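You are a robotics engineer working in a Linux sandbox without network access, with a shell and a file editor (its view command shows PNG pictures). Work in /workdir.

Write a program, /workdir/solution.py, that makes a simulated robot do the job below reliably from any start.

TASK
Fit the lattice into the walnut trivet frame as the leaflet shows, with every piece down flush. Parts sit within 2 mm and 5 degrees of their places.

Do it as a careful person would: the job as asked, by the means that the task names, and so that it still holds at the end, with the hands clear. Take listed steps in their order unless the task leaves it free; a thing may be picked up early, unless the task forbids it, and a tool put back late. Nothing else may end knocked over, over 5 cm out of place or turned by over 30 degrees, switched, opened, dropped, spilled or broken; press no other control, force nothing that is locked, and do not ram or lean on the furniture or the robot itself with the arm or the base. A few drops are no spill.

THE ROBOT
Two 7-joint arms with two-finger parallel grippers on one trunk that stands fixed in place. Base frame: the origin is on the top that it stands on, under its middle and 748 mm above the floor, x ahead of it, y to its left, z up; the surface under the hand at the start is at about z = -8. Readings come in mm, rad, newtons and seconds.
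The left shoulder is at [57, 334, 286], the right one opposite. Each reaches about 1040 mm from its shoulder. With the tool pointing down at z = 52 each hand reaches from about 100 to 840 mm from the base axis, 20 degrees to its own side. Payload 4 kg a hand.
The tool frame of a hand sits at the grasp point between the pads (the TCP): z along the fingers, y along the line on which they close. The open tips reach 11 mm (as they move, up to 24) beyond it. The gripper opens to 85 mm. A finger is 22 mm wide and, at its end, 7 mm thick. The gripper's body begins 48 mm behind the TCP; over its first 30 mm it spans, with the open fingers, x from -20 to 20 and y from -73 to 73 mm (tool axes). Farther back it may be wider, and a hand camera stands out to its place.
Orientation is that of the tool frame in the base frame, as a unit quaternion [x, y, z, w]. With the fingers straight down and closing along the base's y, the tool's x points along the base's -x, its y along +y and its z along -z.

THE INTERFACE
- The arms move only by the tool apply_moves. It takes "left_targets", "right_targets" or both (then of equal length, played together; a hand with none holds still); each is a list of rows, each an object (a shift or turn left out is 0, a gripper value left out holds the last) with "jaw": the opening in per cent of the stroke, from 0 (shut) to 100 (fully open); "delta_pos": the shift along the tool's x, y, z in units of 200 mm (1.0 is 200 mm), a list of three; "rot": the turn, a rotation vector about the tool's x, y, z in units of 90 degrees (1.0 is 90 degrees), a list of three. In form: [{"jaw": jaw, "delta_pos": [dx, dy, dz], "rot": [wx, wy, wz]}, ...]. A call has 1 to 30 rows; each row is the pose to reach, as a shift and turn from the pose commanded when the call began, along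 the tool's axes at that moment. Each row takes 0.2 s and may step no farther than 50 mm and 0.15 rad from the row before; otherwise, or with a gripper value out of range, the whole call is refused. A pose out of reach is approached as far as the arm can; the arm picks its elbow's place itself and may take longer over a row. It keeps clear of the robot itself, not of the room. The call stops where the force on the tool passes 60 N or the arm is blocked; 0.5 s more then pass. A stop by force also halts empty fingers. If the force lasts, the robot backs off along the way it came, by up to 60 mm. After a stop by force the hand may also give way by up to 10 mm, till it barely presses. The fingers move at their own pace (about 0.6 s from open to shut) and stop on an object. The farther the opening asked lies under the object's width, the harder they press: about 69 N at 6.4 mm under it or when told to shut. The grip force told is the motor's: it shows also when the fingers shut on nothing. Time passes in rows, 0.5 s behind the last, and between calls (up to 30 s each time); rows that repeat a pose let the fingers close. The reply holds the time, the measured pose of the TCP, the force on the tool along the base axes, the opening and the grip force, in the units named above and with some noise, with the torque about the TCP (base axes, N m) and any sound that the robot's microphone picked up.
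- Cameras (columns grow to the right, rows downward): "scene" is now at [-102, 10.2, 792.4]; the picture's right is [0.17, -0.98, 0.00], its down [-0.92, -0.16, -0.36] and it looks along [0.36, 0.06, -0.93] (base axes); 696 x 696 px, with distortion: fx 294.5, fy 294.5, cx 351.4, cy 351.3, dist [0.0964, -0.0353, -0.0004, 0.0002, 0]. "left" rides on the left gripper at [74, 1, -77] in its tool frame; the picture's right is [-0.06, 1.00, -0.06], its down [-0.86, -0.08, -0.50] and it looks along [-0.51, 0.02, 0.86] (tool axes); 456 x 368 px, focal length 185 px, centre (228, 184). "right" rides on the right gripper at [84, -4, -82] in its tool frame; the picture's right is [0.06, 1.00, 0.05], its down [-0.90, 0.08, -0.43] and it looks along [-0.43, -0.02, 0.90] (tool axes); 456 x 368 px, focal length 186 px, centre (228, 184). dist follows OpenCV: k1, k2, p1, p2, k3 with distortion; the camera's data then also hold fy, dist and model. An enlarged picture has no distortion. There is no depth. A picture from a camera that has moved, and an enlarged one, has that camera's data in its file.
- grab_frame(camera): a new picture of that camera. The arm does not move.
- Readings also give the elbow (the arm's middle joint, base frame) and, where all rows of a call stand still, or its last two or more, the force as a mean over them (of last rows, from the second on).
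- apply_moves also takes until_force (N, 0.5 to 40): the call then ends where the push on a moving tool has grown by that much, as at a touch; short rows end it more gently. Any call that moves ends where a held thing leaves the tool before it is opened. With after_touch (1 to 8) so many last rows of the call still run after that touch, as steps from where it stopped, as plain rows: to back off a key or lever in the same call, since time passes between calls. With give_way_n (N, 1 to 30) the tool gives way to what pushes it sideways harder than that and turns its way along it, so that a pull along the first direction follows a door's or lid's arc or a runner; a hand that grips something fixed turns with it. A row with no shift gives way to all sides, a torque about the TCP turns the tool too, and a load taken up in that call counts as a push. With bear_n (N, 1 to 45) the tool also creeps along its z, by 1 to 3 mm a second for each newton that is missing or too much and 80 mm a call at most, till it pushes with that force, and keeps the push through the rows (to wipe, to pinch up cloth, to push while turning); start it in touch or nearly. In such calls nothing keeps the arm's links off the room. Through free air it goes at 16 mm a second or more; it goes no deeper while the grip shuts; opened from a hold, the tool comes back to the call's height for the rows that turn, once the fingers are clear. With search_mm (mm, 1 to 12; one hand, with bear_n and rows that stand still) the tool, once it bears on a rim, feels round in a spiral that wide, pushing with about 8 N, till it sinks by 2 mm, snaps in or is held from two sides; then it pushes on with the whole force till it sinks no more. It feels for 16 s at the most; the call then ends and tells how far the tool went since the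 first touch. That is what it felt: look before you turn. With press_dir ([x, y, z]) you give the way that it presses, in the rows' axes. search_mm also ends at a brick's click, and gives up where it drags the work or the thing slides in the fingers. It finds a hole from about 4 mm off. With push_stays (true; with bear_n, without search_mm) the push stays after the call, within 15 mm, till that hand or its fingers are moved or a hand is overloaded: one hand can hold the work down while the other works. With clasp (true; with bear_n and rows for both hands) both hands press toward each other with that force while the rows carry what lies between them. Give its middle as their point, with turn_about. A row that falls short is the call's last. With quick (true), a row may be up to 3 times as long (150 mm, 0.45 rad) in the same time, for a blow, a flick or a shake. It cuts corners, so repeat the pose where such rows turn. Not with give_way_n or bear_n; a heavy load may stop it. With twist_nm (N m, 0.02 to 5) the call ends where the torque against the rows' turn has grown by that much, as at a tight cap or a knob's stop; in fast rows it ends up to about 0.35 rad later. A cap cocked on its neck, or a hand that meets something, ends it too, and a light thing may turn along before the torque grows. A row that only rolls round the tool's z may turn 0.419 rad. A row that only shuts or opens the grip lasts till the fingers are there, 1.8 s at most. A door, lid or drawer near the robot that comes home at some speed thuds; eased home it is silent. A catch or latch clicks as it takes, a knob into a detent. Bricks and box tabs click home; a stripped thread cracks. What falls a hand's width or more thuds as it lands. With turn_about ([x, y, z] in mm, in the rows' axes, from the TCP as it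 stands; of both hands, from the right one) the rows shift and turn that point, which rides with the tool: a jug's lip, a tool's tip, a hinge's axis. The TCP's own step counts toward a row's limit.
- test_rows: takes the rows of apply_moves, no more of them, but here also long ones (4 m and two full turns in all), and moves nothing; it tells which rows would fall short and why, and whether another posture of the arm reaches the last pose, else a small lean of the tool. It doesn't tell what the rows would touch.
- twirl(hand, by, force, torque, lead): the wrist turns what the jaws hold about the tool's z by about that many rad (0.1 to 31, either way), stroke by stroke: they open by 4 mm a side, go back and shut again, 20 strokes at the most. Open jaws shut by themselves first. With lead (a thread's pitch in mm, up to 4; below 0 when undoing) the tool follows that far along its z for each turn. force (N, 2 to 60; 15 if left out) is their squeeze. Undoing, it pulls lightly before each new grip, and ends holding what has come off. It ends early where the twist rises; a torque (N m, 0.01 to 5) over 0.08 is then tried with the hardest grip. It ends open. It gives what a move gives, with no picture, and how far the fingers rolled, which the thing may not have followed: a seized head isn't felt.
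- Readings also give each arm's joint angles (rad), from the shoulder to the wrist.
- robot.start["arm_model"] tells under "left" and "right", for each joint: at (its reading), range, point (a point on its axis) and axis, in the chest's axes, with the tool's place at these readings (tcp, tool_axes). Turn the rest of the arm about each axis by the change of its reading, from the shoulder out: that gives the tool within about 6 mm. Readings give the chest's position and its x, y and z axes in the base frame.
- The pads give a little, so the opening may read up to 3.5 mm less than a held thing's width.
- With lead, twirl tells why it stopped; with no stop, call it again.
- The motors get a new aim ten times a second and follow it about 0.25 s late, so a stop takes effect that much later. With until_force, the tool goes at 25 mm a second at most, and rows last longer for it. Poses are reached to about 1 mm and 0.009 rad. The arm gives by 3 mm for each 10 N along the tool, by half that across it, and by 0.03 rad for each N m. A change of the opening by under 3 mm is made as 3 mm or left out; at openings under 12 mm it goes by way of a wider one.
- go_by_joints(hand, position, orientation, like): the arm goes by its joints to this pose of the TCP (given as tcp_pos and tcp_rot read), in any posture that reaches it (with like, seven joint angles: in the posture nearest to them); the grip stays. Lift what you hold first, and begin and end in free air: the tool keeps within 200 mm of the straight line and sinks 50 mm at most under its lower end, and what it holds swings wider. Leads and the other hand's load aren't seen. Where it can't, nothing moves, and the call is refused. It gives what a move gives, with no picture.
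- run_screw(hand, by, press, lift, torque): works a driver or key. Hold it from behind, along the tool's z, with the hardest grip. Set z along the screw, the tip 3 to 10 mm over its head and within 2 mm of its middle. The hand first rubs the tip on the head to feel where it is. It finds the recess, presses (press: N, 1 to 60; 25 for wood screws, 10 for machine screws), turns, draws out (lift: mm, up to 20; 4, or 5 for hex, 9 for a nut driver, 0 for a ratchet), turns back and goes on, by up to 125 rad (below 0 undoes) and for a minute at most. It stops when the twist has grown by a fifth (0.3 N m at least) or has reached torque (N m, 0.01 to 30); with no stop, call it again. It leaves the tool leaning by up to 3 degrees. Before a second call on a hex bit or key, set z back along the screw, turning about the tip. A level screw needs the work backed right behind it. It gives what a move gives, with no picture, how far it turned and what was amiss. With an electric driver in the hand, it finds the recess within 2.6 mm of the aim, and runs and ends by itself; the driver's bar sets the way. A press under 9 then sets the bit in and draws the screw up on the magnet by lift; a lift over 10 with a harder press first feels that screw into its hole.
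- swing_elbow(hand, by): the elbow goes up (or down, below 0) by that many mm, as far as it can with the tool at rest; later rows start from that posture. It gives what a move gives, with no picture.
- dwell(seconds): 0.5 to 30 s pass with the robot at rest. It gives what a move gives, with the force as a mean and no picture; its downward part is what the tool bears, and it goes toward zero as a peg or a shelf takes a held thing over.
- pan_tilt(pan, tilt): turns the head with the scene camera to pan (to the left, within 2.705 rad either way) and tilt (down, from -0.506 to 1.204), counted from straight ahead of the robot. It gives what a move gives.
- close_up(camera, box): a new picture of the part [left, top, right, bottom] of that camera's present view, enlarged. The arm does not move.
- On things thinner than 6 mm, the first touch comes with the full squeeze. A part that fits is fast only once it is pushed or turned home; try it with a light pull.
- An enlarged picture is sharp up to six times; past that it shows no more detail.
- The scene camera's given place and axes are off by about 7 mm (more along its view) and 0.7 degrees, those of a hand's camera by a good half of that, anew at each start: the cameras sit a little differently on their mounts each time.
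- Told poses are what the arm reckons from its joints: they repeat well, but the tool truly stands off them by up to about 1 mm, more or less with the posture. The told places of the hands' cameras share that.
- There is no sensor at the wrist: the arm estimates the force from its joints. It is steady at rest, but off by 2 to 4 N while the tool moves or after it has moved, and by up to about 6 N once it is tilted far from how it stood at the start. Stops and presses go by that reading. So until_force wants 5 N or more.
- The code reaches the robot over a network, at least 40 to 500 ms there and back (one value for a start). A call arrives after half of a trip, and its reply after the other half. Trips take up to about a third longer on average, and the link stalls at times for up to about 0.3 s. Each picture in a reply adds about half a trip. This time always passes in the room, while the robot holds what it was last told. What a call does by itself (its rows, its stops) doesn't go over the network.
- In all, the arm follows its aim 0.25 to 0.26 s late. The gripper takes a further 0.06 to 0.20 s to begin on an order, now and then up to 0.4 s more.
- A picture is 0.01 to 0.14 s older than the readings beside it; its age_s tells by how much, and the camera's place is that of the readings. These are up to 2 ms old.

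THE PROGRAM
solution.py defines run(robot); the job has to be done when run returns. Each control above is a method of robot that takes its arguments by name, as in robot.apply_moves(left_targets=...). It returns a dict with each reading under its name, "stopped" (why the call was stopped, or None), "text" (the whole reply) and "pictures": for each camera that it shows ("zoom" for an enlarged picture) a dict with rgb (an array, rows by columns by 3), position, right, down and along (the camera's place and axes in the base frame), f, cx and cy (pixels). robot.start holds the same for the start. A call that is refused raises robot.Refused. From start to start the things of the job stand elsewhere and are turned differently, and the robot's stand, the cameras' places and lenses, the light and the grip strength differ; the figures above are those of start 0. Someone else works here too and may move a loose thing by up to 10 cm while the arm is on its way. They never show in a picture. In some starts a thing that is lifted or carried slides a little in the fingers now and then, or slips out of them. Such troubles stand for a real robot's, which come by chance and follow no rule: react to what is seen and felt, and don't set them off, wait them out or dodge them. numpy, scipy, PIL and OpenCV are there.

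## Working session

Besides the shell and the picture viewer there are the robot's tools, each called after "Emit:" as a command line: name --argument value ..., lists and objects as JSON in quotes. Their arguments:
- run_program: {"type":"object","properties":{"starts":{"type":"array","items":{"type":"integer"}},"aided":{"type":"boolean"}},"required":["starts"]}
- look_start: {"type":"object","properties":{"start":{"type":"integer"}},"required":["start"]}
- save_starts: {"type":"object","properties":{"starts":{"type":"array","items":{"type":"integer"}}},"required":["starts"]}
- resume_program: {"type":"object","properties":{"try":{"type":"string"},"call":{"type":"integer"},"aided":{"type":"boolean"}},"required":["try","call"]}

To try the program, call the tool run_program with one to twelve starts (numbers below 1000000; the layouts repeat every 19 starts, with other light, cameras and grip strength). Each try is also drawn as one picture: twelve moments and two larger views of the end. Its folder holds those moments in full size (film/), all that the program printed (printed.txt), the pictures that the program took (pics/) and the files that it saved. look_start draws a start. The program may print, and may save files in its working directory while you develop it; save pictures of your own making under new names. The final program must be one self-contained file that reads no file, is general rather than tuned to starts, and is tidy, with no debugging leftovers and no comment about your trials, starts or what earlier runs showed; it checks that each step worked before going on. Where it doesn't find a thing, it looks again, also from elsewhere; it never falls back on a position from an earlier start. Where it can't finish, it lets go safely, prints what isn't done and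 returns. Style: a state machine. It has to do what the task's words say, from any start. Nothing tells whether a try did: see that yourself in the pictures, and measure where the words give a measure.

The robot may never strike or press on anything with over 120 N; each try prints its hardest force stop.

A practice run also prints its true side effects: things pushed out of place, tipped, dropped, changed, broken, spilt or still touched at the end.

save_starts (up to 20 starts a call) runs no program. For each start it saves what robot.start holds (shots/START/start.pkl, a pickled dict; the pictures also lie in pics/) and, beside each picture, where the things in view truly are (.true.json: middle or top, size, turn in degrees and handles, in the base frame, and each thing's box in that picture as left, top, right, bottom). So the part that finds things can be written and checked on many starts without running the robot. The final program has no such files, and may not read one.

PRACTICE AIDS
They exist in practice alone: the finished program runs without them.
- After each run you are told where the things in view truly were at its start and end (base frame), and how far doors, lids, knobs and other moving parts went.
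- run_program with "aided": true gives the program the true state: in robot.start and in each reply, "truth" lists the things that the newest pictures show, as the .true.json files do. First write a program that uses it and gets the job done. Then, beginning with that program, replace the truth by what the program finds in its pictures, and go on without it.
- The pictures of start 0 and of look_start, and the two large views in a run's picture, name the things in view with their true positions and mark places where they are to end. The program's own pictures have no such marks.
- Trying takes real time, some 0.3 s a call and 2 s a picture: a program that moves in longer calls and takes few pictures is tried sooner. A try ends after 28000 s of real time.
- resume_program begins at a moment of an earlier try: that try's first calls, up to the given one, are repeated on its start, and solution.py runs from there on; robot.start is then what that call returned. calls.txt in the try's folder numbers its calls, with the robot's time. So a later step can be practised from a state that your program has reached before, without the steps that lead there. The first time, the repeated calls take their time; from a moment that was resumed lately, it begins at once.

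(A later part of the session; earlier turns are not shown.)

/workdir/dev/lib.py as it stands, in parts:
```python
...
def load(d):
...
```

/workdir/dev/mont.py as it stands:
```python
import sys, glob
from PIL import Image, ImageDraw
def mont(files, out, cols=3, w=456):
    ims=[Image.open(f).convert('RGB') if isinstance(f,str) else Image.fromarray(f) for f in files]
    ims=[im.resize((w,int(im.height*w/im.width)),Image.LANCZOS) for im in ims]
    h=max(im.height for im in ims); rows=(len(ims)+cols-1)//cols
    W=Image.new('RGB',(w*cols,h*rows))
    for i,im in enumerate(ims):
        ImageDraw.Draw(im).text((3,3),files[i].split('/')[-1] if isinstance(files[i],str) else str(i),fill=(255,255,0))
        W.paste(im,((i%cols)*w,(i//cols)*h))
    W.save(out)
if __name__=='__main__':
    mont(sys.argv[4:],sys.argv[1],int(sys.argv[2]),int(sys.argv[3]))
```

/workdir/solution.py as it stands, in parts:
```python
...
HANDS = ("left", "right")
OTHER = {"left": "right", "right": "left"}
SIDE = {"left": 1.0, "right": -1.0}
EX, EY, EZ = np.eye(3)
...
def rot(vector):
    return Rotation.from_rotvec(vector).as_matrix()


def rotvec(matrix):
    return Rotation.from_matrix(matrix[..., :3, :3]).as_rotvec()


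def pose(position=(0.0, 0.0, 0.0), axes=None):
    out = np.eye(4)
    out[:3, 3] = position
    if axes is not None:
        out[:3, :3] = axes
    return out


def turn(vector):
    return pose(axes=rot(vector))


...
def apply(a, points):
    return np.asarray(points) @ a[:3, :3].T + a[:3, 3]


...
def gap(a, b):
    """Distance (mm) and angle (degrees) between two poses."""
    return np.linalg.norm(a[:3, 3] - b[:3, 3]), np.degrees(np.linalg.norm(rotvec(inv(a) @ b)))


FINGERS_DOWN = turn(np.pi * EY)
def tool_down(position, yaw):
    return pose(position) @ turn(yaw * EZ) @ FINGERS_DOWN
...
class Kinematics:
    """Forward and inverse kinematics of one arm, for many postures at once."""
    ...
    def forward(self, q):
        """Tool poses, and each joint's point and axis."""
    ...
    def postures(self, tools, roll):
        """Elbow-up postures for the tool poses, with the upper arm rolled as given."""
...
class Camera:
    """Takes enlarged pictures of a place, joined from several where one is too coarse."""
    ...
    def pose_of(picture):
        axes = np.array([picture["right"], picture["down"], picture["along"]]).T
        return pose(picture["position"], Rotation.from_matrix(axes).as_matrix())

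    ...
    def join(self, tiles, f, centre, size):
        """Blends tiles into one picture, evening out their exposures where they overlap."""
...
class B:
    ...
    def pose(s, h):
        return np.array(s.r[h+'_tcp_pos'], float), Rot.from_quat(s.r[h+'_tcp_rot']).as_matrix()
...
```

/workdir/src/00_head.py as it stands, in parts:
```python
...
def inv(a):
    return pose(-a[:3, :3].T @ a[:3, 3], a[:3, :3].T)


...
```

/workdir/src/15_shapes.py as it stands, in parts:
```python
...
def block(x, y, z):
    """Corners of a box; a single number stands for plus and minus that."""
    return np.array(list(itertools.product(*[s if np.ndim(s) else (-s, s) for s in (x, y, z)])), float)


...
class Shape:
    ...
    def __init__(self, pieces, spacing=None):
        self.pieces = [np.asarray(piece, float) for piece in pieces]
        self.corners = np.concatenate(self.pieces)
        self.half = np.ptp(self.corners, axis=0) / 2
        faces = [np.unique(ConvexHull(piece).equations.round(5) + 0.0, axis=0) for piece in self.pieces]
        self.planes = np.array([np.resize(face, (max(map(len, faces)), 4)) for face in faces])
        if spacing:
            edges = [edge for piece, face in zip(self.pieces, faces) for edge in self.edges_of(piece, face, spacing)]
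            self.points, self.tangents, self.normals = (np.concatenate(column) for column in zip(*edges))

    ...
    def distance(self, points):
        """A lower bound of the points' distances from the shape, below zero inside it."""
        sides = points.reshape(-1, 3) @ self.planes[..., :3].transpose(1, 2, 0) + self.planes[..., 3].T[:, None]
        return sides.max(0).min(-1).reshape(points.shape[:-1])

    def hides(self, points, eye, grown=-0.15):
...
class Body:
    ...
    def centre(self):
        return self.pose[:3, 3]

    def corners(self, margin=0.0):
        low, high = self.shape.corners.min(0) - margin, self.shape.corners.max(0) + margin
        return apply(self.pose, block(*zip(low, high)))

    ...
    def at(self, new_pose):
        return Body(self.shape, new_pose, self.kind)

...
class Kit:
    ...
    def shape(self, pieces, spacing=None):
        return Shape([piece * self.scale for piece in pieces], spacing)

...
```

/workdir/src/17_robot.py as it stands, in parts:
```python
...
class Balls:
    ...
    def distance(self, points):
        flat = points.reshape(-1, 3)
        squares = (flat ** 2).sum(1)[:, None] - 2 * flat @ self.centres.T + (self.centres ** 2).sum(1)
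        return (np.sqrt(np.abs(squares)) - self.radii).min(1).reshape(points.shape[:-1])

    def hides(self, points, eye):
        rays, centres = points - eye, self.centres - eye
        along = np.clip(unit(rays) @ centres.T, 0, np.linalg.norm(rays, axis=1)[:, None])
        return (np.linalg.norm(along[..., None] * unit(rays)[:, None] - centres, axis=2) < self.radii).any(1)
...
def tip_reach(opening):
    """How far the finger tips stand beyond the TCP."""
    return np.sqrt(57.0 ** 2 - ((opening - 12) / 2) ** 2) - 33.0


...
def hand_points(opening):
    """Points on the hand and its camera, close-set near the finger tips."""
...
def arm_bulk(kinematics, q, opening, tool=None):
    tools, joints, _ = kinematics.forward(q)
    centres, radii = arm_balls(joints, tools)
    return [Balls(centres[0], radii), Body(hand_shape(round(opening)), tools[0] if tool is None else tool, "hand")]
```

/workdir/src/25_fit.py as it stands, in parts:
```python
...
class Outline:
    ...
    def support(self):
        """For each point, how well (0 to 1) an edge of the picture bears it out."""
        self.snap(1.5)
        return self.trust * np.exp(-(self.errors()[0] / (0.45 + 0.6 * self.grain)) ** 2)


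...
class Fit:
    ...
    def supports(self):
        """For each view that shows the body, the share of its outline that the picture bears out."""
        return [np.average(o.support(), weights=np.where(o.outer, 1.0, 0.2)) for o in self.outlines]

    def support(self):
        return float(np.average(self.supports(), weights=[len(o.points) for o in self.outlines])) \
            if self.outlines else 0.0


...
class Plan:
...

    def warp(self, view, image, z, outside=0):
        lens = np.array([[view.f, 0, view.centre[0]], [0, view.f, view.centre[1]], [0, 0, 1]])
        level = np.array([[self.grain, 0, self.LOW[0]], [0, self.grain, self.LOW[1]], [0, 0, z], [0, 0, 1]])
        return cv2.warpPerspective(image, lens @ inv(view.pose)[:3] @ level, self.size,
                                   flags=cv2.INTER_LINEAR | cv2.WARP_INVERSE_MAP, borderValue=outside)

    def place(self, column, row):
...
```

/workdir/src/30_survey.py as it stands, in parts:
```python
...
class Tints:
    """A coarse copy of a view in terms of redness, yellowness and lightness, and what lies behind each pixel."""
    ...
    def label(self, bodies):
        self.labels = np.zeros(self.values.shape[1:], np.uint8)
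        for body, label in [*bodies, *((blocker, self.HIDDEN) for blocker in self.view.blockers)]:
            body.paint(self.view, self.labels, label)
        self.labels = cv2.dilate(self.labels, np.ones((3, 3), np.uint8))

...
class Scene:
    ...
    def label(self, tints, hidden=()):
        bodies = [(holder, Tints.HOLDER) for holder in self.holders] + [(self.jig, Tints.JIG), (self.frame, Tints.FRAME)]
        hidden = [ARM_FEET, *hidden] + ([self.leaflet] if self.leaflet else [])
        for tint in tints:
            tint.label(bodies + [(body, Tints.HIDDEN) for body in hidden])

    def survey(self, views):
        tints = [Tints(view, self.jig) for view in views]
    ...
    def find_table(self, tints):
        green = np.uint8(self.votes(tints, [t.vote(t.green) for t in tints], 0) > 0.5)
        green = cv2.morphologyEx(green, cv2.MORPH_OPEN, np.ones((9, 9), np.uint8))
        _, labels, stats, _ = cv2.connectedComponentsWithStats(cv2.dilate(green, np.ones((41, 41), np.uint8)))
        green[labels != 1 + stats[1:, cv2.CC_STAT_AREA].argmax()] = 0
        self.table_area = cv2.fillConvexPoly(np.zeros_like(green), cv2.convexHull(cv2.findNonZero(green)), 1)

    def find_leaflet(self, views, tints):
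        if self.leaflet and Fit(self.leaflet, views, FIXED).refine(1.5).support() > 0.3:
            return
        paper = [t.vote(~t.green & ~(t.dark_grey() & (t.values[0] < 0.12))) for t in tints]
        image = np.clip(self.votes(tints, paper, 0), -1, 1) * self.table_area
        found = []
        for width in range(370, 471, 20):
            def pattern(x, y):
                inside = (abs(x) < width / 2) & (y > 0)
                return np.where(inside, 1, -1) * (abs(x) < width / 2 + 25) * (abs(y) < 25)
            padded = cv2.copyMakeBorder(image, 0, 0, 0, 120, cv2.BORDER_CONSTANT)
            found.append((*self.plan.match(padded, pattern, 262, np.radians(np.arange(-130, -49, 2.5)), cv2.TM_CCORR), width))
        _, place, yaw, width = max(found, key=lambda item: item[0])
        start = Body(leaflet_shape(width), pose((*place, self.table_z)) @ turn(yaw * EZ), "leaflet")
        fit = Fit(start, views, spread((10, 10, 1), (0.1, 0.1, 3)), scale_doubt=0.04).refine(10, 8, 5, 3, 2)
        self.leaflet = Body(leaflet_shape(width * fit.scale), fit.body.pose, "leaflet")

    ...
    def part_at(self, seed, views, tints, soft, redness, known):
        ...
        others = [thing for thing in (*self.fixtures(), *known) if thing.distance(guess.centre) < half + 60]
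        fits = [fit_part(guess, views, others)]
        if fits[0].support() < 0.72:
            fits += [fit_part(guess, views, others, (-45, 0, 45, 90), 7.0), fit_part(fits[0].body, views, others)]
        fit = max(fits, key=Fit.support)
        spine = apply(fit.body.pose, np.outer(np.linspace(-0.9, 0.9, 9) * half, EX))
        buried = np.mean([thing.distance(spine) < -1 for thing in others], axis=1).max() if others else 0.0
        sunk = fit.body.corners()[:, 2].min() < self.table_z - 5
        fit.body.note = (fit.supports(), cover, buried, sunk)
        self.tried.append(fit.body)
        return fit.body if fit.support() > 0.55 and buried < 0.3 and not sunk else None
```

```bash
cd /workdir && python3 - <<'E'
import re
s=open('src/30_survey.py').read()
s=s.replace('''        self.table_area = cv2.fillConvexPoly(np.zeros_like(green), cv2.convexHull(cv2.findNonZero(green)), 1)
''','''        top = cv2.fillConvexPoly(np.zeros_like(green), cv2.convexHull(cv2.findNonZero(green)), 1)
        self.table_area = cv2.erode(top, np.ones((9, 9), np.uint8))
''')
s=s.replace('''        for tint in tints:
            tint.label(bodies + [(body, Tints.HIDDEN) for body in hidden])
''','''        for tint in tints:
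            tint.label(bodies + [(body, Tints.HIDDEN) for body in hidden])
            tint.labels[self.plan.unwarp(tint.view, self.table_area, self.table_z) == 0] = Tints.HIDDEN
''')
s=s.replace('''                inside = (abs(x) < width / 2) & (y > 0)
                return np.where(inside, 1, -1) * (abs(x) < width / 2 + 25) * (abs(y) < 25)''','''                inside = (abs(x) < width / 2) & (y > 0)
                return np.where(inside, 1, -1) * (abs(x) < 255) * (abs(y) < 25)''')
s=s.replace("for width in range(370, 471, 20):","for width in range(370, 471, 15):")
open('src/30_survey.py','w').write(s)
s=open('src/25_fit.py').read()
s=s.replace('''    def warp(self, view, image, z, outside=0):
        lens = np.array([[view.f, 0, view.centre[0]], [0, view.f, view.centre[1]], [0, 0, 1]])
        level = np.array([[self.grain, 0, self.LOW[0]], [0, self.grain, self.LOW[1]], [0, 0, z], [0, 0, 1]])
        return cv2.warpPerspective(image, lens @ inv(view.pose)[:3] @ level, self.size,
                                   flags=cv2.INTER_LINEAR | cv2.WARP_INVERSE_MAP, borderValue=outside)
''','''    def to_pixels(self, view, z):
        lens = np.array([[view.f, 0, view.centre[0]], [0, view.f, view.centre[1]], [0, 0, 1]])
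        level = np.array([[self.grain, 0, self.LOW[0]], [0, self.grain, self.LOW[1]], [0, 0, z], [0, 0, 1]])
        return lens @ inv(view.pose)[:3] @ level

    def warp(self, view, image, z):
        return cv2.warpPerspective(image, self.to_pixels(view, z), self.size, flags=cv2.INTER_LINEAR | cv2.WARP_INVERSE_MAP)

    def unwarp(self, view, image, z):
        return cv2.warpPerspective(image, self.to_pixels(view, z), view.rgb.shape[1::-1])
''')
open('src/25_fit.py','w').write(s)
E
cd dev && time python3 t6.py
```

```text
_start0 t 4.2 parts 11 tried 11 leaf [ 0.28 -0.85  0.98] 1 -0.4 0.97 hold [0, 1] minsup 0.59 maxrej 0.00
   EXTRA cherry [251.27   2.58  10.94] ([np.float64(0.5584343881983599), np.float64(0.6190757976169576), np.float64(0.5834438862110456)], np.float64(0.8947368421052632), np.float64(0.0), np.False_)
_start1 t 4.5 parts 10 tried 12 leaf [ 0.07 -0.33  2.05] 1 0.1 0.96 hold [1, 0] minsup 0.87 maxrej 0.52
_start2 t 3.6 parts 10 tried 10 leaf [ 0.09 -0.65  2.86] 2 -0.2 0.90 hold [0, 1] minsup 0.88 maxrej 0.00
_start3 t 4.1 parts 11 tried 11 leaf [-0.57  0.85  1.22] 1 0.1 0.97 hold [1, 1] minsup 0.63 maxrej 0.00
   EXTRA cherry [234.82  55.17  16.7 ] ([np.float64(0.5136091076423499), np.float64(0.6389550009236274), np.float64(0.7305325779023571)], np.float64(0.7368421052631579), np.float64(0.0), np.False_)
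_start4 t 3.7 parts 10 tried 10 leaf [ 2.05 -0.18  2.8 ] 4 -0.2 0.91 hold [0, 1] minsup 0.86 maxrej 0.00
_start5 t 4.8 parts 11 tried 13 leaf [1.69 0.5  7.4 ] 3 -0.1 0.91 hold [1, 1] minsup 0.57 maxrej 0.54
   EXTRA strip [384.55  86.72  25.1 ] ([np.float64(0.5151896233930836), np.float64(0.6776323534295623), np.float64(0.5084774296087037)], np.float64(0.6938775510204082), np.float64(0.0), np.False_)
_start6 t 4.1 parts 11 tried 11 leaf [0.52 0.92 2.62] 2 -0.1 0.97 hold [0, 1] minsup 0.62 maxrej 0.00
   BAD strip [245.65 377.38  13.87] strip [0.72 6.31] ([np.float64(0.9609776570239469), np.float64(0.708977583855412), np.float64(0.9527731218095509)], np.float64(0.98), np.float64(0.0), np.False_)
   EXTRA cherry [258.03 139.29  25.44] ([np.float64(0.5939257851510817), np.float64(0.6665794768837926), np.float64(0.6127367949883658)], np.float64(0.75), np.float64(0.0), np.False_)
_start7 t 4.6 parts 12 tried 13 leaf [-0.24  0.41  2.61] 1 -0.0 0.89 hold [1, 0] minsup 0.56 maxrej 0.69
   EXTRA cherry [163.04 244.08  15.9 ] ([np.float64(0.6666138351672632), np.float64(0.645885075223654), np.float64(0.6807516762034055)], np.float64(0.45), np.float64(0.0), np.False_)
   EXTRA cherry [284.01 121.1   15.08] ([np.float64(0.5639055593351923), np.float64(0.5635864233353535), np.float64(0.558184598453013)], np.float64(1.0), np.float64(0.0), np.False_)
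_start8 t 3.5 parts 10 tried 10 leaf [0.63 0.32 4.38] 2 0.4 0.98 hold [1, 1] minsup 0.85 maxrej 0.00
start22 t 4.9 parts 11 tried 13 leaf [-1.38 -0.16  5.33] 1 0.1 0.92 hold [1, 1] minsup 0.63 maxrej 0.48
   EXTRA cherry [234.19  79.76  16.55] ([np.float64(0.6582315506329571), np.float64(0.6283271686082628), np.float64(0.6159527439467348)], np.float64(1.0), np.float64(0.0), np.False_)
start23 t 4.5 parts 12 tried 13 leaf [0.79 0.34 0.12] 1 -0.3 0.94 hold [0, 1] minsup 0.59 maxrej 0.48
   EXTRA cherry [269.83 -80.99  25.42] ([np.float64(0.3297859965813258), np.float64(0.7433997452582561), np.float64(0.7068666118045243)], np.float64(1.0), np.float64(0.0), np.False_)
   EXTRA cherry [364.26  28.56  12.09] ([np.float64(0.65589027877687), np.float64(0.5297523818213904), np.float64(0.6657654227019069)], np.float64(1.0), np.float64(0.0), np.False_)
start27 t 3.6 parts 10 tried 11 leaf [ 0.39 -0.57  2.94] 2 0.3 0.74 hold [1, 0] minsup 0.84 maxrej 0.76
real	0m54.793s
user	1m26.470s
sys	0m1.700s
```

```bash
cd /workdir && python3 - <<'E'
s=open('src/30_survey.py').read()
s=s.replace('''        fit.body.note = (fit.supports(), cover, buried, sunk)
        self.tried.append(fit.body)
        return fit.body if fit.support() > 0.55 and''','''        return fit.body if fit.support() > 0.7 and''')
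open('src/30_survey.py','w').write(s)
s=open('src/15_shapes.py').read()
s=s.replace('''        self.half = np.ptp(self.corners, axis=0) / 2
''','''        self.half = np.ptp(self.corners, axis=0) / 2
        self.middle = self.corners.min(0) + self.half
''')
s=s.replace('''        sides = points.reshape(-1, 3) @ self.planes[..., :3].transpose(1, 2, 0) + self.planes[..., 3].T[:, None]
        return sides.max(0).min(-1).reshape(points.shape[:-1])
''','''        flat = points.reshape(-1, 3)
        bound = np.linalg.norm(np.maximum(np.abs(flat - self.middle) - self.half, 0), axis=1)
        near = bound < (15 if len(self.pieces) > 3 else np.inf)
        sides = flat[near] @ self.planes[..., :3].transpose(1, 2, 0) + self.planes[..., 3].T[:, None]
        bound[near] = np.maximum(sides.max(0).min(-1), np.where(bound[near] > 0, bound[near], -np.inf))
        return bound.reshape(points.shape[:-1])
''')
open('src/15_shapes.py','w').write(s)
E
cat > src/40_rig.py <<'E'
# ---------------------------------------------------------------- driving the robot

def between(a, b, shares):
    twist = rotvec(inv(a) @ b)
    return [pose(a[:3, 3] + t * (b - a)[:3, 3], a[:3, :3] @ rot(t * twist)) for t in shares]


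def raised(tools, height):
    return pose(height * EZ) @ tools


class Arm:
    """One arm with its hand and camera. aim is the pose last commanded, load what it holds (in tool axes)."""

    def __init__(self, rig, hand):
        self.rig, self.hand = rig, hand
        self.kinematics, self.camera = Kinematics(rig.robot.start, hand), Camera(rig.robot, hand)
        self.aim, self.load, self.load_width = self.tool, None, 0.0
        self.mount = inv(self.tool) @ Camera.pose_of(rig.robot.start["pictures"][hand])
        rest = tool_down((300, SIDE[hand] * 520, 420), np.pi + SIDE[hand] * 0.67)
        self.rest = self.kinematics.postures(rest[None], 0.0)[0][0]

    def read(self, name):
        return np.array(self.rig.reading[f"{self.hand}_{name}"], float)

    @property
    def tool(self):
        return pose(self.read("tcp_pos"), Rotation.from_quat(self.read("tcp_rot")).as_matrix())

    @property
    def q(self):
        return self.read("joint angles")

    @property
    def opening(self):
        return float(np.clip(self.read("gripper_width"), self.load_width if self.load else 0.0, FULL_OPENING))

    @property
    def other(self):
        return self.rig.arms[OTHER[self.hand]]

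    def bulk(self, q=None):
        return arm_bulk(self.kinematics, self.q if q is None else q, self.opening, self.tool if q is None else None)

    def held(self):
        return self.load.at(self.tool @ self.load.pose)

    def arrived(self, goal, stopped):
        distance, angle = gap(self.tool, goal)
        there = not stopped and distance < 2.5 and angle < 1.5
        self.aim = goal if there else self.tool
        return there

    def move(self, *goals, step=40.0, opening=None, **options):
        """Goes straight from goal to goal; tells whether it got to the last."""
        path = []
        for a, b in zip((self.aim, *goals), goals):
            distance, angle = gap(a, b)
            count = int(max(distance, 5.5 * angle) / step) + 1
            path += between(a, b, np.arange(1, count + 1) / count)
        jaw = {} if opening is None else {"jaw": 100 * opening / FULL_OPENING}
        for first in range(0, len(path), 30):
            part = path[first:first + 30]
            rows = [{"delta_pos": (row[:3, 3] / 200).tolist(), "rot": (rotvec(row) / (np.pi / 2)).tolist(), **jaw}
                    for row in inv(self.aim) @ part]
            if not self.arrived(part[-1], self.rig.call("apply_moves", **{self.hand + "_targets": rows}, **options)):
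                return False
        return True

    def set_jaws(self, opening):
        self.rig.call("apply_moves", **{self.hand + "_targets": [{"jaw": 100 * opening / FULL_OPENING}] * 2})

    def swing_to(self, q, goal=None):
        """Goes by the joints to a posture; tells whether it got there."""
        goal = self.kinematics.forward(q)[0][0] if goal is None else goal
        try:
            stopped = self.rig.call("go_by_joints", hand=self.hand, position=goal[:3, 3].tolist(), like=list(q),
                                    orientation=Rotation.from_matrix(goal[:3, :3]).as_quat().tolist())
        except self.rig.robot.Refused:
            return False
        return self.arrived(goal, stopped)

    def look(self, points, grain):
        return replace(self.camera.look(self.tool @ self.mount, points, grain), blockers=self.rig.bulk())


class Rig:
    """The robot and its latest readings."""

    def __init__(self, robot):
        self.robot, self.reading = robot, robot.start
        self.arms = {hand: Arm(self, hand) for hand in HANDS}
        self.cameras = {"scene": Camera(robot, "scene"), **{hand: arm.camera for hand, arm in self.arms.items()}}
        self.head = Camera.pose_of(robot.start["pictures"]["scene"])

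    def call(self, control, **arguments):
        self.reading = getattr(self.robot, control)(**arguments)
        return self.reading["stopped"]

    def bulk(self):
        return [MAST, *(piece for arm in self.arms.values() for piece in arm.bulk())]

    def turn_head(self, pan, tilt):
        self.call("pan_tilt", pan=pan, tilt=tilt)
        self.head = Camera.pose_of(self.robot.grab_frame(camera="scene")["pictures"]["scene"])

    def look(self, points, grain):
        return replace(self.cameras["scene"].look(self.head, points, grain), blockers=self.bulk())
E
cat > dev/build.sh <<'E'
#!/bin/bash
# usage: build.sh [extra files appended]
cd /workdir
python3 - "$@" <<'P'
import glob,sys
parts=[open(f).read().strip('\n') for f in sorted(glob.glob('src/*.py'))+sys.argv[1:]]
open('solution.py','w').write('\n\n\n'.join(parts)+'\n')
P
python3 -c "import ast;ast.parse(open('/workdir/solution.py').read())" && wc -l solution.py
E
chmod +x dev/build.sh
cat > dev/e1.py <<'E'
def run(robot):
    np.set_printoptions(precision=2, suppress=True, linewidth=160)
    out=open('o.txt','w')
    def P(*a): print(*a,file=out,flush=True)
    rig=Rig(robot); L,R=rig.arms['left'],rig.arms['right']
    def rep(tag,a,ok,goal=None):
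        goal=a.aim if goal is None else goal
        P(tag,ok,'err',a.tool[:3,3]-goal[:3,3],np.degrees(rotvec(a.tool@inv(goal))),'q',a.q,'t',rig.reading['clock'],rig.reading['stopped'],[l for l in rig.reading['text'].split('\n') if not l.startswith(('left_','right_','clock','chest','head'))])
    rep('rest',R,R.swing_to(R.rest))
    T=tool_down([370,30,160],np.pi/2); q,ok=L.kinematics.postures(T[None],0)
    rep('gj',L,L.swing_to(q[0],T))
    rng=np.random.default_rng(0)
    for k in range(3):
        rep('down50',L,L.move(raised(T,-50)))
        for i in range(2): rep('corr',L,L.move(pose(np.r_[rng.normal(0,1,2),-3])@L.aim))
        for i in range(3): rep('down3',L,L.move(raised(L.aim,-3)))
        for i in range(3): rep('down6f',L,L.move(raised(L.aim,-6),step=2,until_force=8))
        rep('up',L,L.move(T))
    # handover closeness
    part=pose((380,0,170))@turn(-np.pi/4*EX)
    def hold(k,o,lean,flip,depth):
        top,w=(9.5,6) if k%2==0 else (3,19)
        return turn(k*np.pi/2*EX)@pose((o,0,top-depth+11*abs(np.sin(lean))))@turn(lean*EY)@turn(flip*EZ)@FINGERS_DOWN@pose((0,0,-tip_reach(w)))
    for lean,fa,fb in ((0,np.pi,np.pi),(-0.45,0,np.pi)):
        A=part@hold(1,-28,lean,fa,5); B=part@hold(0,0,0,fb,9)
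        B0=B@pose((0,0,-90))
        q,ok=L.kinematics.postures(B0[None],0); P(ok,q); rep('B0',L,L.swing_to(q[0],B0),B0); L.set_jaws(16)
        q,ok=R.kinematics.postures(A[None],0); P(ok,q); R.set_jaws(19); rep('A',R,R.swing_to(q[0],A),A)
        for d in (50,30,20,10,0):
            g=B@pose((0,0,-d)); rep('B%d'%d,L,L.move(g,until_force=8),g)
            P('  model gap',R.bulk()[1].distance(apply(L.tool,hand_points(16))).min(),L.bulk()[1].distance(apply(R.tool,hand_points(19))).min())
        v=rig.look(part[:3,3]+block(120,120,(0,120)),0.6); cv2.imwrite('h%d.png'%(lean!=0),v.rgb[...,::-1])
        v=L.look(part[:3,3]+block(60,60,30),0.3); cv2.imwrite('l%d.png'%(lean!=0),v.rgb[...,::-1])
        L.move(B0)
E
dev/build.sh dev/e1.py
```

```text
1116 solution.py
```

Emit:
run_program --starts '[0]' --aided true

```text
start 0: the program ran to its end; ended at 82 s after 58 calls; force stops 0; side effects: none; picture: runs/010_start0/film.png
truly, at the start (base frame, mm): long lattice strip middle [498.0, 163.0, 1.0], turned 94.0 degrees; long lattice strip middle [448.0, 364.0, 1.0], turned 110.0 degrees; long lattice strip middle [276.0, 293.0, 10.0], turned 99.0 degrees; long lattice strip middle [326.0, 301.0, 10.0], turned 99.0 degrees; cherry corner brace middle [212.0, -36.0, 1.0], turned 137.0 degrees; cherry corner brace middle [421.0, -142.0, 1.0], turned -3.0 degrees; cherry corner brace middle [231.0, -223.0, 1.0], turned -54.0 degrees; cherry corner brace middle [536.0, -317.0, 1.0], turned -175.0 degrees; red notched brace middle [237.0, -139.0, 10.0], turned -178.0 degrees; red notched brace middle [452.0, -323.0, 10.0], turned 102.0 degrees; brace holder middle [387.0, -284.0, 0.0], turned -78.0 degrees; walnut trivet frame middle [369.0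, -5.0, 16.0], turned -83.0 degrees; strip holder middle [252.0, 289.0, 0.0], turned -81.0 degrees; trivet leaflet middle [642.0, 6.0, 119.0], turned -81.0 degrees
truly, at the end (base frame, mm): long lattice strip middle [498.0, 163.0, 1.0], turned 94.0 degrees; long lattice strip middle [448.0, 364.0, 1.0], turned 110.0 degrees; long lattice strip middle [276.0, 293.0, 10.0], turned 99.0 degrees; long lattice strip middle [326.0, 301.0, 10.0], turned 99.0 degrees; cherry corner brace middle [212.0, -36.0, 1.0], turned 137.0 degrees; cherry corner brace middle [421.0, -142.0, 1.0], turned -3.0 degrees; cherry corner brace middle [231.0, -223.0, 1.0], turned -54.0 degrees; cherry corner brace middle [536.0, -317.0, 1.0], turned -175.0 degrees; red notched brace middle [237.0, -139.0, 10.0], turned -178.0 degrees; red notched brace middle [452.0, -323.0, 10.0], turned 102.0 degrees; walnut trivet frame middle [369.0, -5.0, 16.0], turned -83.0 degrees; trivet leaflet middle [642.0, 6.0, 119.0], turned -81.0 degrees; brace holder middle [387.0, -284.0, 0.0], turned -78.0 degrees; strip holder middle [252.0, 289.0, 0.0], turned -81.0 degrees
```

```bash
cd /workdir && cut -c1-330 runs/010_start0/o.txt; python3 dev/mont.py pics/m.png 4 420 runs/010_start0/{h0,l0,h1,l1}.png
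```

```text
rest True err [ 0.6 -0.   0.3] [0.04 0.11 0.11] q [-0.87 -0.01 -0.19  1.51 -0.    1.65  0.01] t 7.9 None []
gj True err [-0.3  0.  -0.1] [ 0.08  0.08 -0.32] q [ 0.74  0.46 -0.04  1.78  0.02  0.91  0.79] t 13.3 None []
down50 True err [-0.3 -0.4  0.4] [0.24 0.08 0.16] q [ 0.74  0.54 -0.04  1.84  0.03  0.77  0.77] t 14.4 None ["left joints allow a turn about the tool's z of: [3.316, -4.887]"]
corr True err [-0.13 -0.27 -0.4 ] [0.08 0.08 0.16] q [ 0.75  0.55 -0.02  1.85  0.01  0.75  0.79] t 15.3 None ["left joints allow a turn about the tool's z of: [3.316, -4.887]"]
corr True err [ 0.03 -0.17  0.5 ] [0.08 0.08 0.16] q [ 0.75  0.55 -0.02  1.85  0.02  0.75  0.79] t 16.2 None ["left joints allow a turn about the tool's z of: [3.316, -4.887]"]
down3 True err [-0.37  0.23  0.3 ] [0.08 0.08 0.16] q [ 0.75  0.56 -0.02  1.85  0.02  0.74  0.79] t 17.1 None ["left joints allow a turn about the tool's z of: [3.316, -4.887]"]
down3 True err [ 0.23 -0.17 -0.2 ] [0.08 0.08 0.16] q [ 0.75  0.56 -0.02  1.85  0.02  0.73  0.79] t 18.0 None ["left joints allow a turn about the tool's z of: [3.316, -4.887]"]
down3 True err [ 0.13 -0.27 -0.3 ] [0.08 0.08 0.16] q [ 0.75  0.57 -0.02  1.85  0.02  0.72  0.79] t 19.0 None ["left joints allow a turn about the tool's z of: [3.316, -4.887]"]
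down6f True err [ 0.23  0.23 -0.3 ] [0.08 0.08 0.16] q [ 0.75  0.58 -0.02  1.86  0.02  0.7   0.79] t 20.4 None ["left joints allow a turn about the tool's z of: [3.316, -4.887]"]
down6f True err [ 0.13  0.13 -0.2 ] [0.08 0.08 0.16] q [ 0.75  0.59 -0.02  1.87  0.02  0.69  0.79] t 22.0 None ["left joints allow a turn about the tool's z of: [3.316, -4.887]"]
down6f True err [-0.27  0.23 -0.3 ] [0.24 0.08 0.16] q [ 0.75  0.6  -0.02  1.87  0.02  0.67  0.79] t 23.5 None ["left joints allow a turn about the tool's z of: [3.316, -4.887]"]
up True err [0.4 0.1 0.5] [-0.   -0.    0.16] q [ 0.74  0.45 -0.04  1.78  0.02  0.91  0.78] t 24.8 None ["left joints allow a turn about the tool's z of: [3.316, -4.887]"]
down50 True err [-0.3  0.3 -0.5] [0.24 0.08 0.16] q [ 0.74  0.54 -0.04  1.84  0.03  0.76  0.77] t 25.9 None ["left joints allow a turn about the tool's z of: [3.316, -4.887]"]
corr True err [-0.16  0.24 -0.4 ] [0.08 0.08 0.16] q [ 0.74  0.54 -0.04  1.85  0.03  0.75  0.77] t 26.7 None ["left joints allow a turn about the tool's z of: [3.316, -4.887]"]
corr True err [-0.07 -0.01 -0.5 ] [0.08 0.08 0.16] q [ 0.73  0.55 -0.04  1.85  0.03  0.74  0.78] t 27.7 None ["left joints allow a turn about the tool's z of: [3.316, -4.887]"]
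down3 True err [ 0.13 -0.01  0.  ] [0.08 0.08 0.16] q [ 0.73  0.56 -0.04  1.85  0.03  0.74  0.78] t 28.6 None ["left joints allow a turn about the tool's z of: [3.316, -4.887]"]
down3 True err [ 0.33 -0.11 -0.7 ] [0.08 0.08 0.16] q [ 0.73  0.56 -0.04  1.85  0.03  0.73  0.78] t 29.4 None ["left joints allow a turn about the tool's z of: [3.316, -4.887]"]
down3 True err [-0.37  0.09 -0.1 ] [0.08 0.08 0.16] q [ 0.74  0.56 -0.04  1.86  0.03  0.72  0.78] t 30.3 None ["left joints allow a turn about the tool's z of: [3.316, -4.887]"]
down6f True err [-0.07 -0.21  0.1 ] [0.08 0.08 0.16] q [ 0.74  0.58 -0.04  1.86  0.03  0.7   0.77] t 31.8 None ["left joints allow a turn about the tool's z of: [3.316, -4.887]"]
down6f True err [-0.57 -0.21 -0.6 ] [0.08 0.08 0.16] q [ 0.76  0.59 -0.01  1.87  0.01  0.69  0.79] t 33.3 None ["left joints allow a turn about the tool's z of: [3.316, -4.887]"]
down6f True err [-0.27  0.19  0.3 ] [0.08 0.08 0.16] q [ 0.75  0.6  -0.01  1.87  0.01  0.67  0.79] t 34.9 None ["left joints allow a turn about the tool's z of: [3.316, -4.887]"]
up True err [-0.4  0.5  0.6] [-0.   -0.    0.16] q [ 0.74  0.45 -0.03  1.78  0.02  0.91  0.79] t 36.2 None ["left joints allow a turn about the tool's z of: [3.316, -4.887]"]
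down50 True err [ 0.3 -0.1  0.2] [0.24 0.08 0.16] q [ 0.74  0.54 -0.03  1.84  0.02  0.77  0.78] t 37.3 None ["left joints allow a turn about the tool's z of: [3.316, -4.887]"]
corr True err [ 0.   -0.23 -0.1 ] [0.08 0.08 0.16] q [ 0.75  0.55 -0.03  1.84  0.02  0.76  0.78] t 38.1 None ["left joints allow a turn about the tool's z of: [3.316, -4.887]"]
corr True err [-0.37 -0.58  0.  ] [0.08 0.08 0.16] q [ 0.75  0.55 -0.03  1.85  0.02  0.75  0.77] t 39.0 None ["left joints allow a turn about the tool's z of: [3.316, -4.887]"]
down3 True err [-0.37 -0.18 -0.5 ] [0.08 0.08 0.16] q [ 0.75  0.56 -0.03  1.85  0.02  0.74  0.77] t 39.9 None ["left joints allow a turn about the tool's z of: [3.316, -4.887]"]
down3 True err [-0.07 -0.18 -0.4 ] [0.08 0.08 0.16] q [ 0.75  0.56 -0.03  1.85  0.03  0.73  0.77] t 40.8 None ["left joints allow a turn about the tool's z of: [3.316, -4.887]"]
down3 True err [-0.07  0.02 -0.6 ] [0.08 0.08 0.16] q [ 0.75  0.57 -0.03  1.86  0.03  0.72  0.77] t 41.7 None ["left joints allow a turn about the tool's z of: [3.316, -4.887]"]
down6f True err [ 0.13 -0.18 -0.6 ] [0.08 0.08 0.16] q [ 0.75  0.58 -0.03  1.86  0.03  0.7   0.77] t 43.2 None ["left joints allow a turn about the tool's z of: [3.316, -4.887]"]
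down6f True err [ 0.23 -0.18  0.1 ] [0.08 0.08 0.16] q [ 0.75  0.59 -0.03  1.87  0.03  0.69  0.77] t 44.7 None ["left joints allow a turn about the tool's z of: [3.316, -4.887]"]
down6f True err [-0.07  0.52  0.1 ] [0.24 0.08 0.16] q [ 0.75  0.6  -0.03  1.87  0.03  0.67  0.77] t 46.2 None ["left joints allow a turn about the tool's z of: [3.316, -4.887]"]
up True err [0.2 0.3 0.8] [-0.   -0.    0.16] q [ 0.75  0.45 -0.02  1.78  0.01  0.91  0.79] t 47.7 None ["left joints allow a turn about the tool's z of: [3.316, -4.887]"]
[ True] [[ 0.09  0.24  0.    2.12 -1.    0.99  0.58]]
B0 True err [-0.4   0.09 -0.11] [-0.03 -0.06  0.15] q [ 0.11  0.24  0.02  2.13 -1.01  0.99  0.59] t 51.5 None []
[ True] [[ 0.31  0.37  0.    2.26 -1.34  0.76  0.83]]
A True err [-0.3  -0.12  0.02] [0.03 0.11 0.04] q [ 0.28  0.37 -0.04  2.26 -1.33  0.75  0.82] t 59.7 None []
B50 True err [-0.1   0.18 -0.12] [ 0.08 -0.    0.  ] q [ 0.16  0.31 -0.02  2.15 -1.1   0.88  0.65] t 62.0 None ["left joints allow a turn about the tool's z of: [2.443, -3.665]"]
  model gap 16.99908356351149 22.80108711318863
B30 True err [-0.4   0.02 -0.28] [ 0.08 -0.    0.  ] q [ 0.18  0.35 -0.05  2.17 -1.16  0.83  0.69] t 63.5 None ["left joints allow a turn about the tool's z of: [2.443, -3.84]"]
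  model gap 8.590963042543478 8.589596081744787
B20 True err [-0.3  -0.51  0.09] [ 0.08 -0.    0.  ] q [ 0.2   0.37 -0.06  2.17 -1.19  0.81  0.71] t 64.5 None ["left joints allow a turn about the tool's z of: [2.443, -3.84]"]
  model gap 5.697519787100475 5.709355873681716
B10 True err [-0.6  -0.14 -0.04] [ 0.08 -0.11  0.04] q [ 0.21  0.39 -0.07  2.17 -1.22  0.78  0.73] t 65.7 None ["left joints allow a turn about the tool's z of: [4.712, -3.84]"]
  model gap 5.438579953890212 5.4339919875563965
B0 True err [-0.2  -0.17 -0.17] [ 0.08 -0.    0.  ] q [ 0.22  0.41 -0.08  2.17 -1.25  0.76  0.75] t 66.8 None ["left joints allow a turn about the tool's z of: [4.712, -3.84]"]
  model gap 2.060834817932573 2.060797430104987
[ True] [[ 0.09  0.24  0.    2.12 -1.    0.99  0.58]]
B0 True err [-0.3  -0.01 -0.31] [ 0.08 -0.11  0.04] q [ 0.1   0.24  0.01  2.13 -1.    0.99  0.59] t 70.0 None []
[False] [[ 0.66  0.28  0.    2.63  0.39 -0.67  1.87]]
A False err [10.39  1.58 -1.28] [ -39.99 -124.08  124.04] q [ 0.28  0.37 -0.04  2.25 -1.33  0.75  0.82] t 72.2 None ["right joints allow a turn about the tool's z of: [3.84, -2.269]"]
B50 True err [-0.9   0.48 -0.62] [ 0.08 -0.    0.  ] q [ 0.15  0.31 -0.04  2.16 -1.1   0.88  0.65] t 74.6 None ["left joints allow a turn about the tool's z of: [2.443, -3.665]"]
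  model gap 16.85677148094196 15.006850966405167
B30 True err [-0.1  -0.18 -0.28] [ 0.08 -0.    0.  ] q [ 0.17  0.35 -0.06  2.16 -1.16  0.83  0.69] t 76.1 None ["left joints allow a turn about the tool's z of: [2.443, -3.84]"]
  model gap 8.890809314180899 8.889596081744742
B20 True err [ 0.   -0.41 -0.21] [-0.03  0.    0.  ] q [ 0.19  0.37 -0.07  2.17 -1.19  0.8   0.71] t 77.2 None ["left joints allow a turn about the tool's z of: [2.443, -3.84]"]
  model gap 5.998046874883471 6.009355873681727
B10 True err [-0.7   0.06 -0.34] [-0.03 -0.15 -0.06] q [ 0.2   0.39 -0.08  2.17 -1.22  0.78  0.73] t 78.3 None ["left joints allow a turn about the tool's z of: [4.712, -3.84]"]
  model gap 5.293126893488363 5.300320919903356
B0 True err [-0.6   0.03 -0.47] [ 0.08 -0.    0.  ] q [ 0.21  0.41 -0.09  2.17 -1.25  0.75  0.76] t 79.4 None ["left joints allow a turn about the tool's z of: [4.712, -3.84]"]
  model gap 2.2934664505184994 2.282028398694372
```

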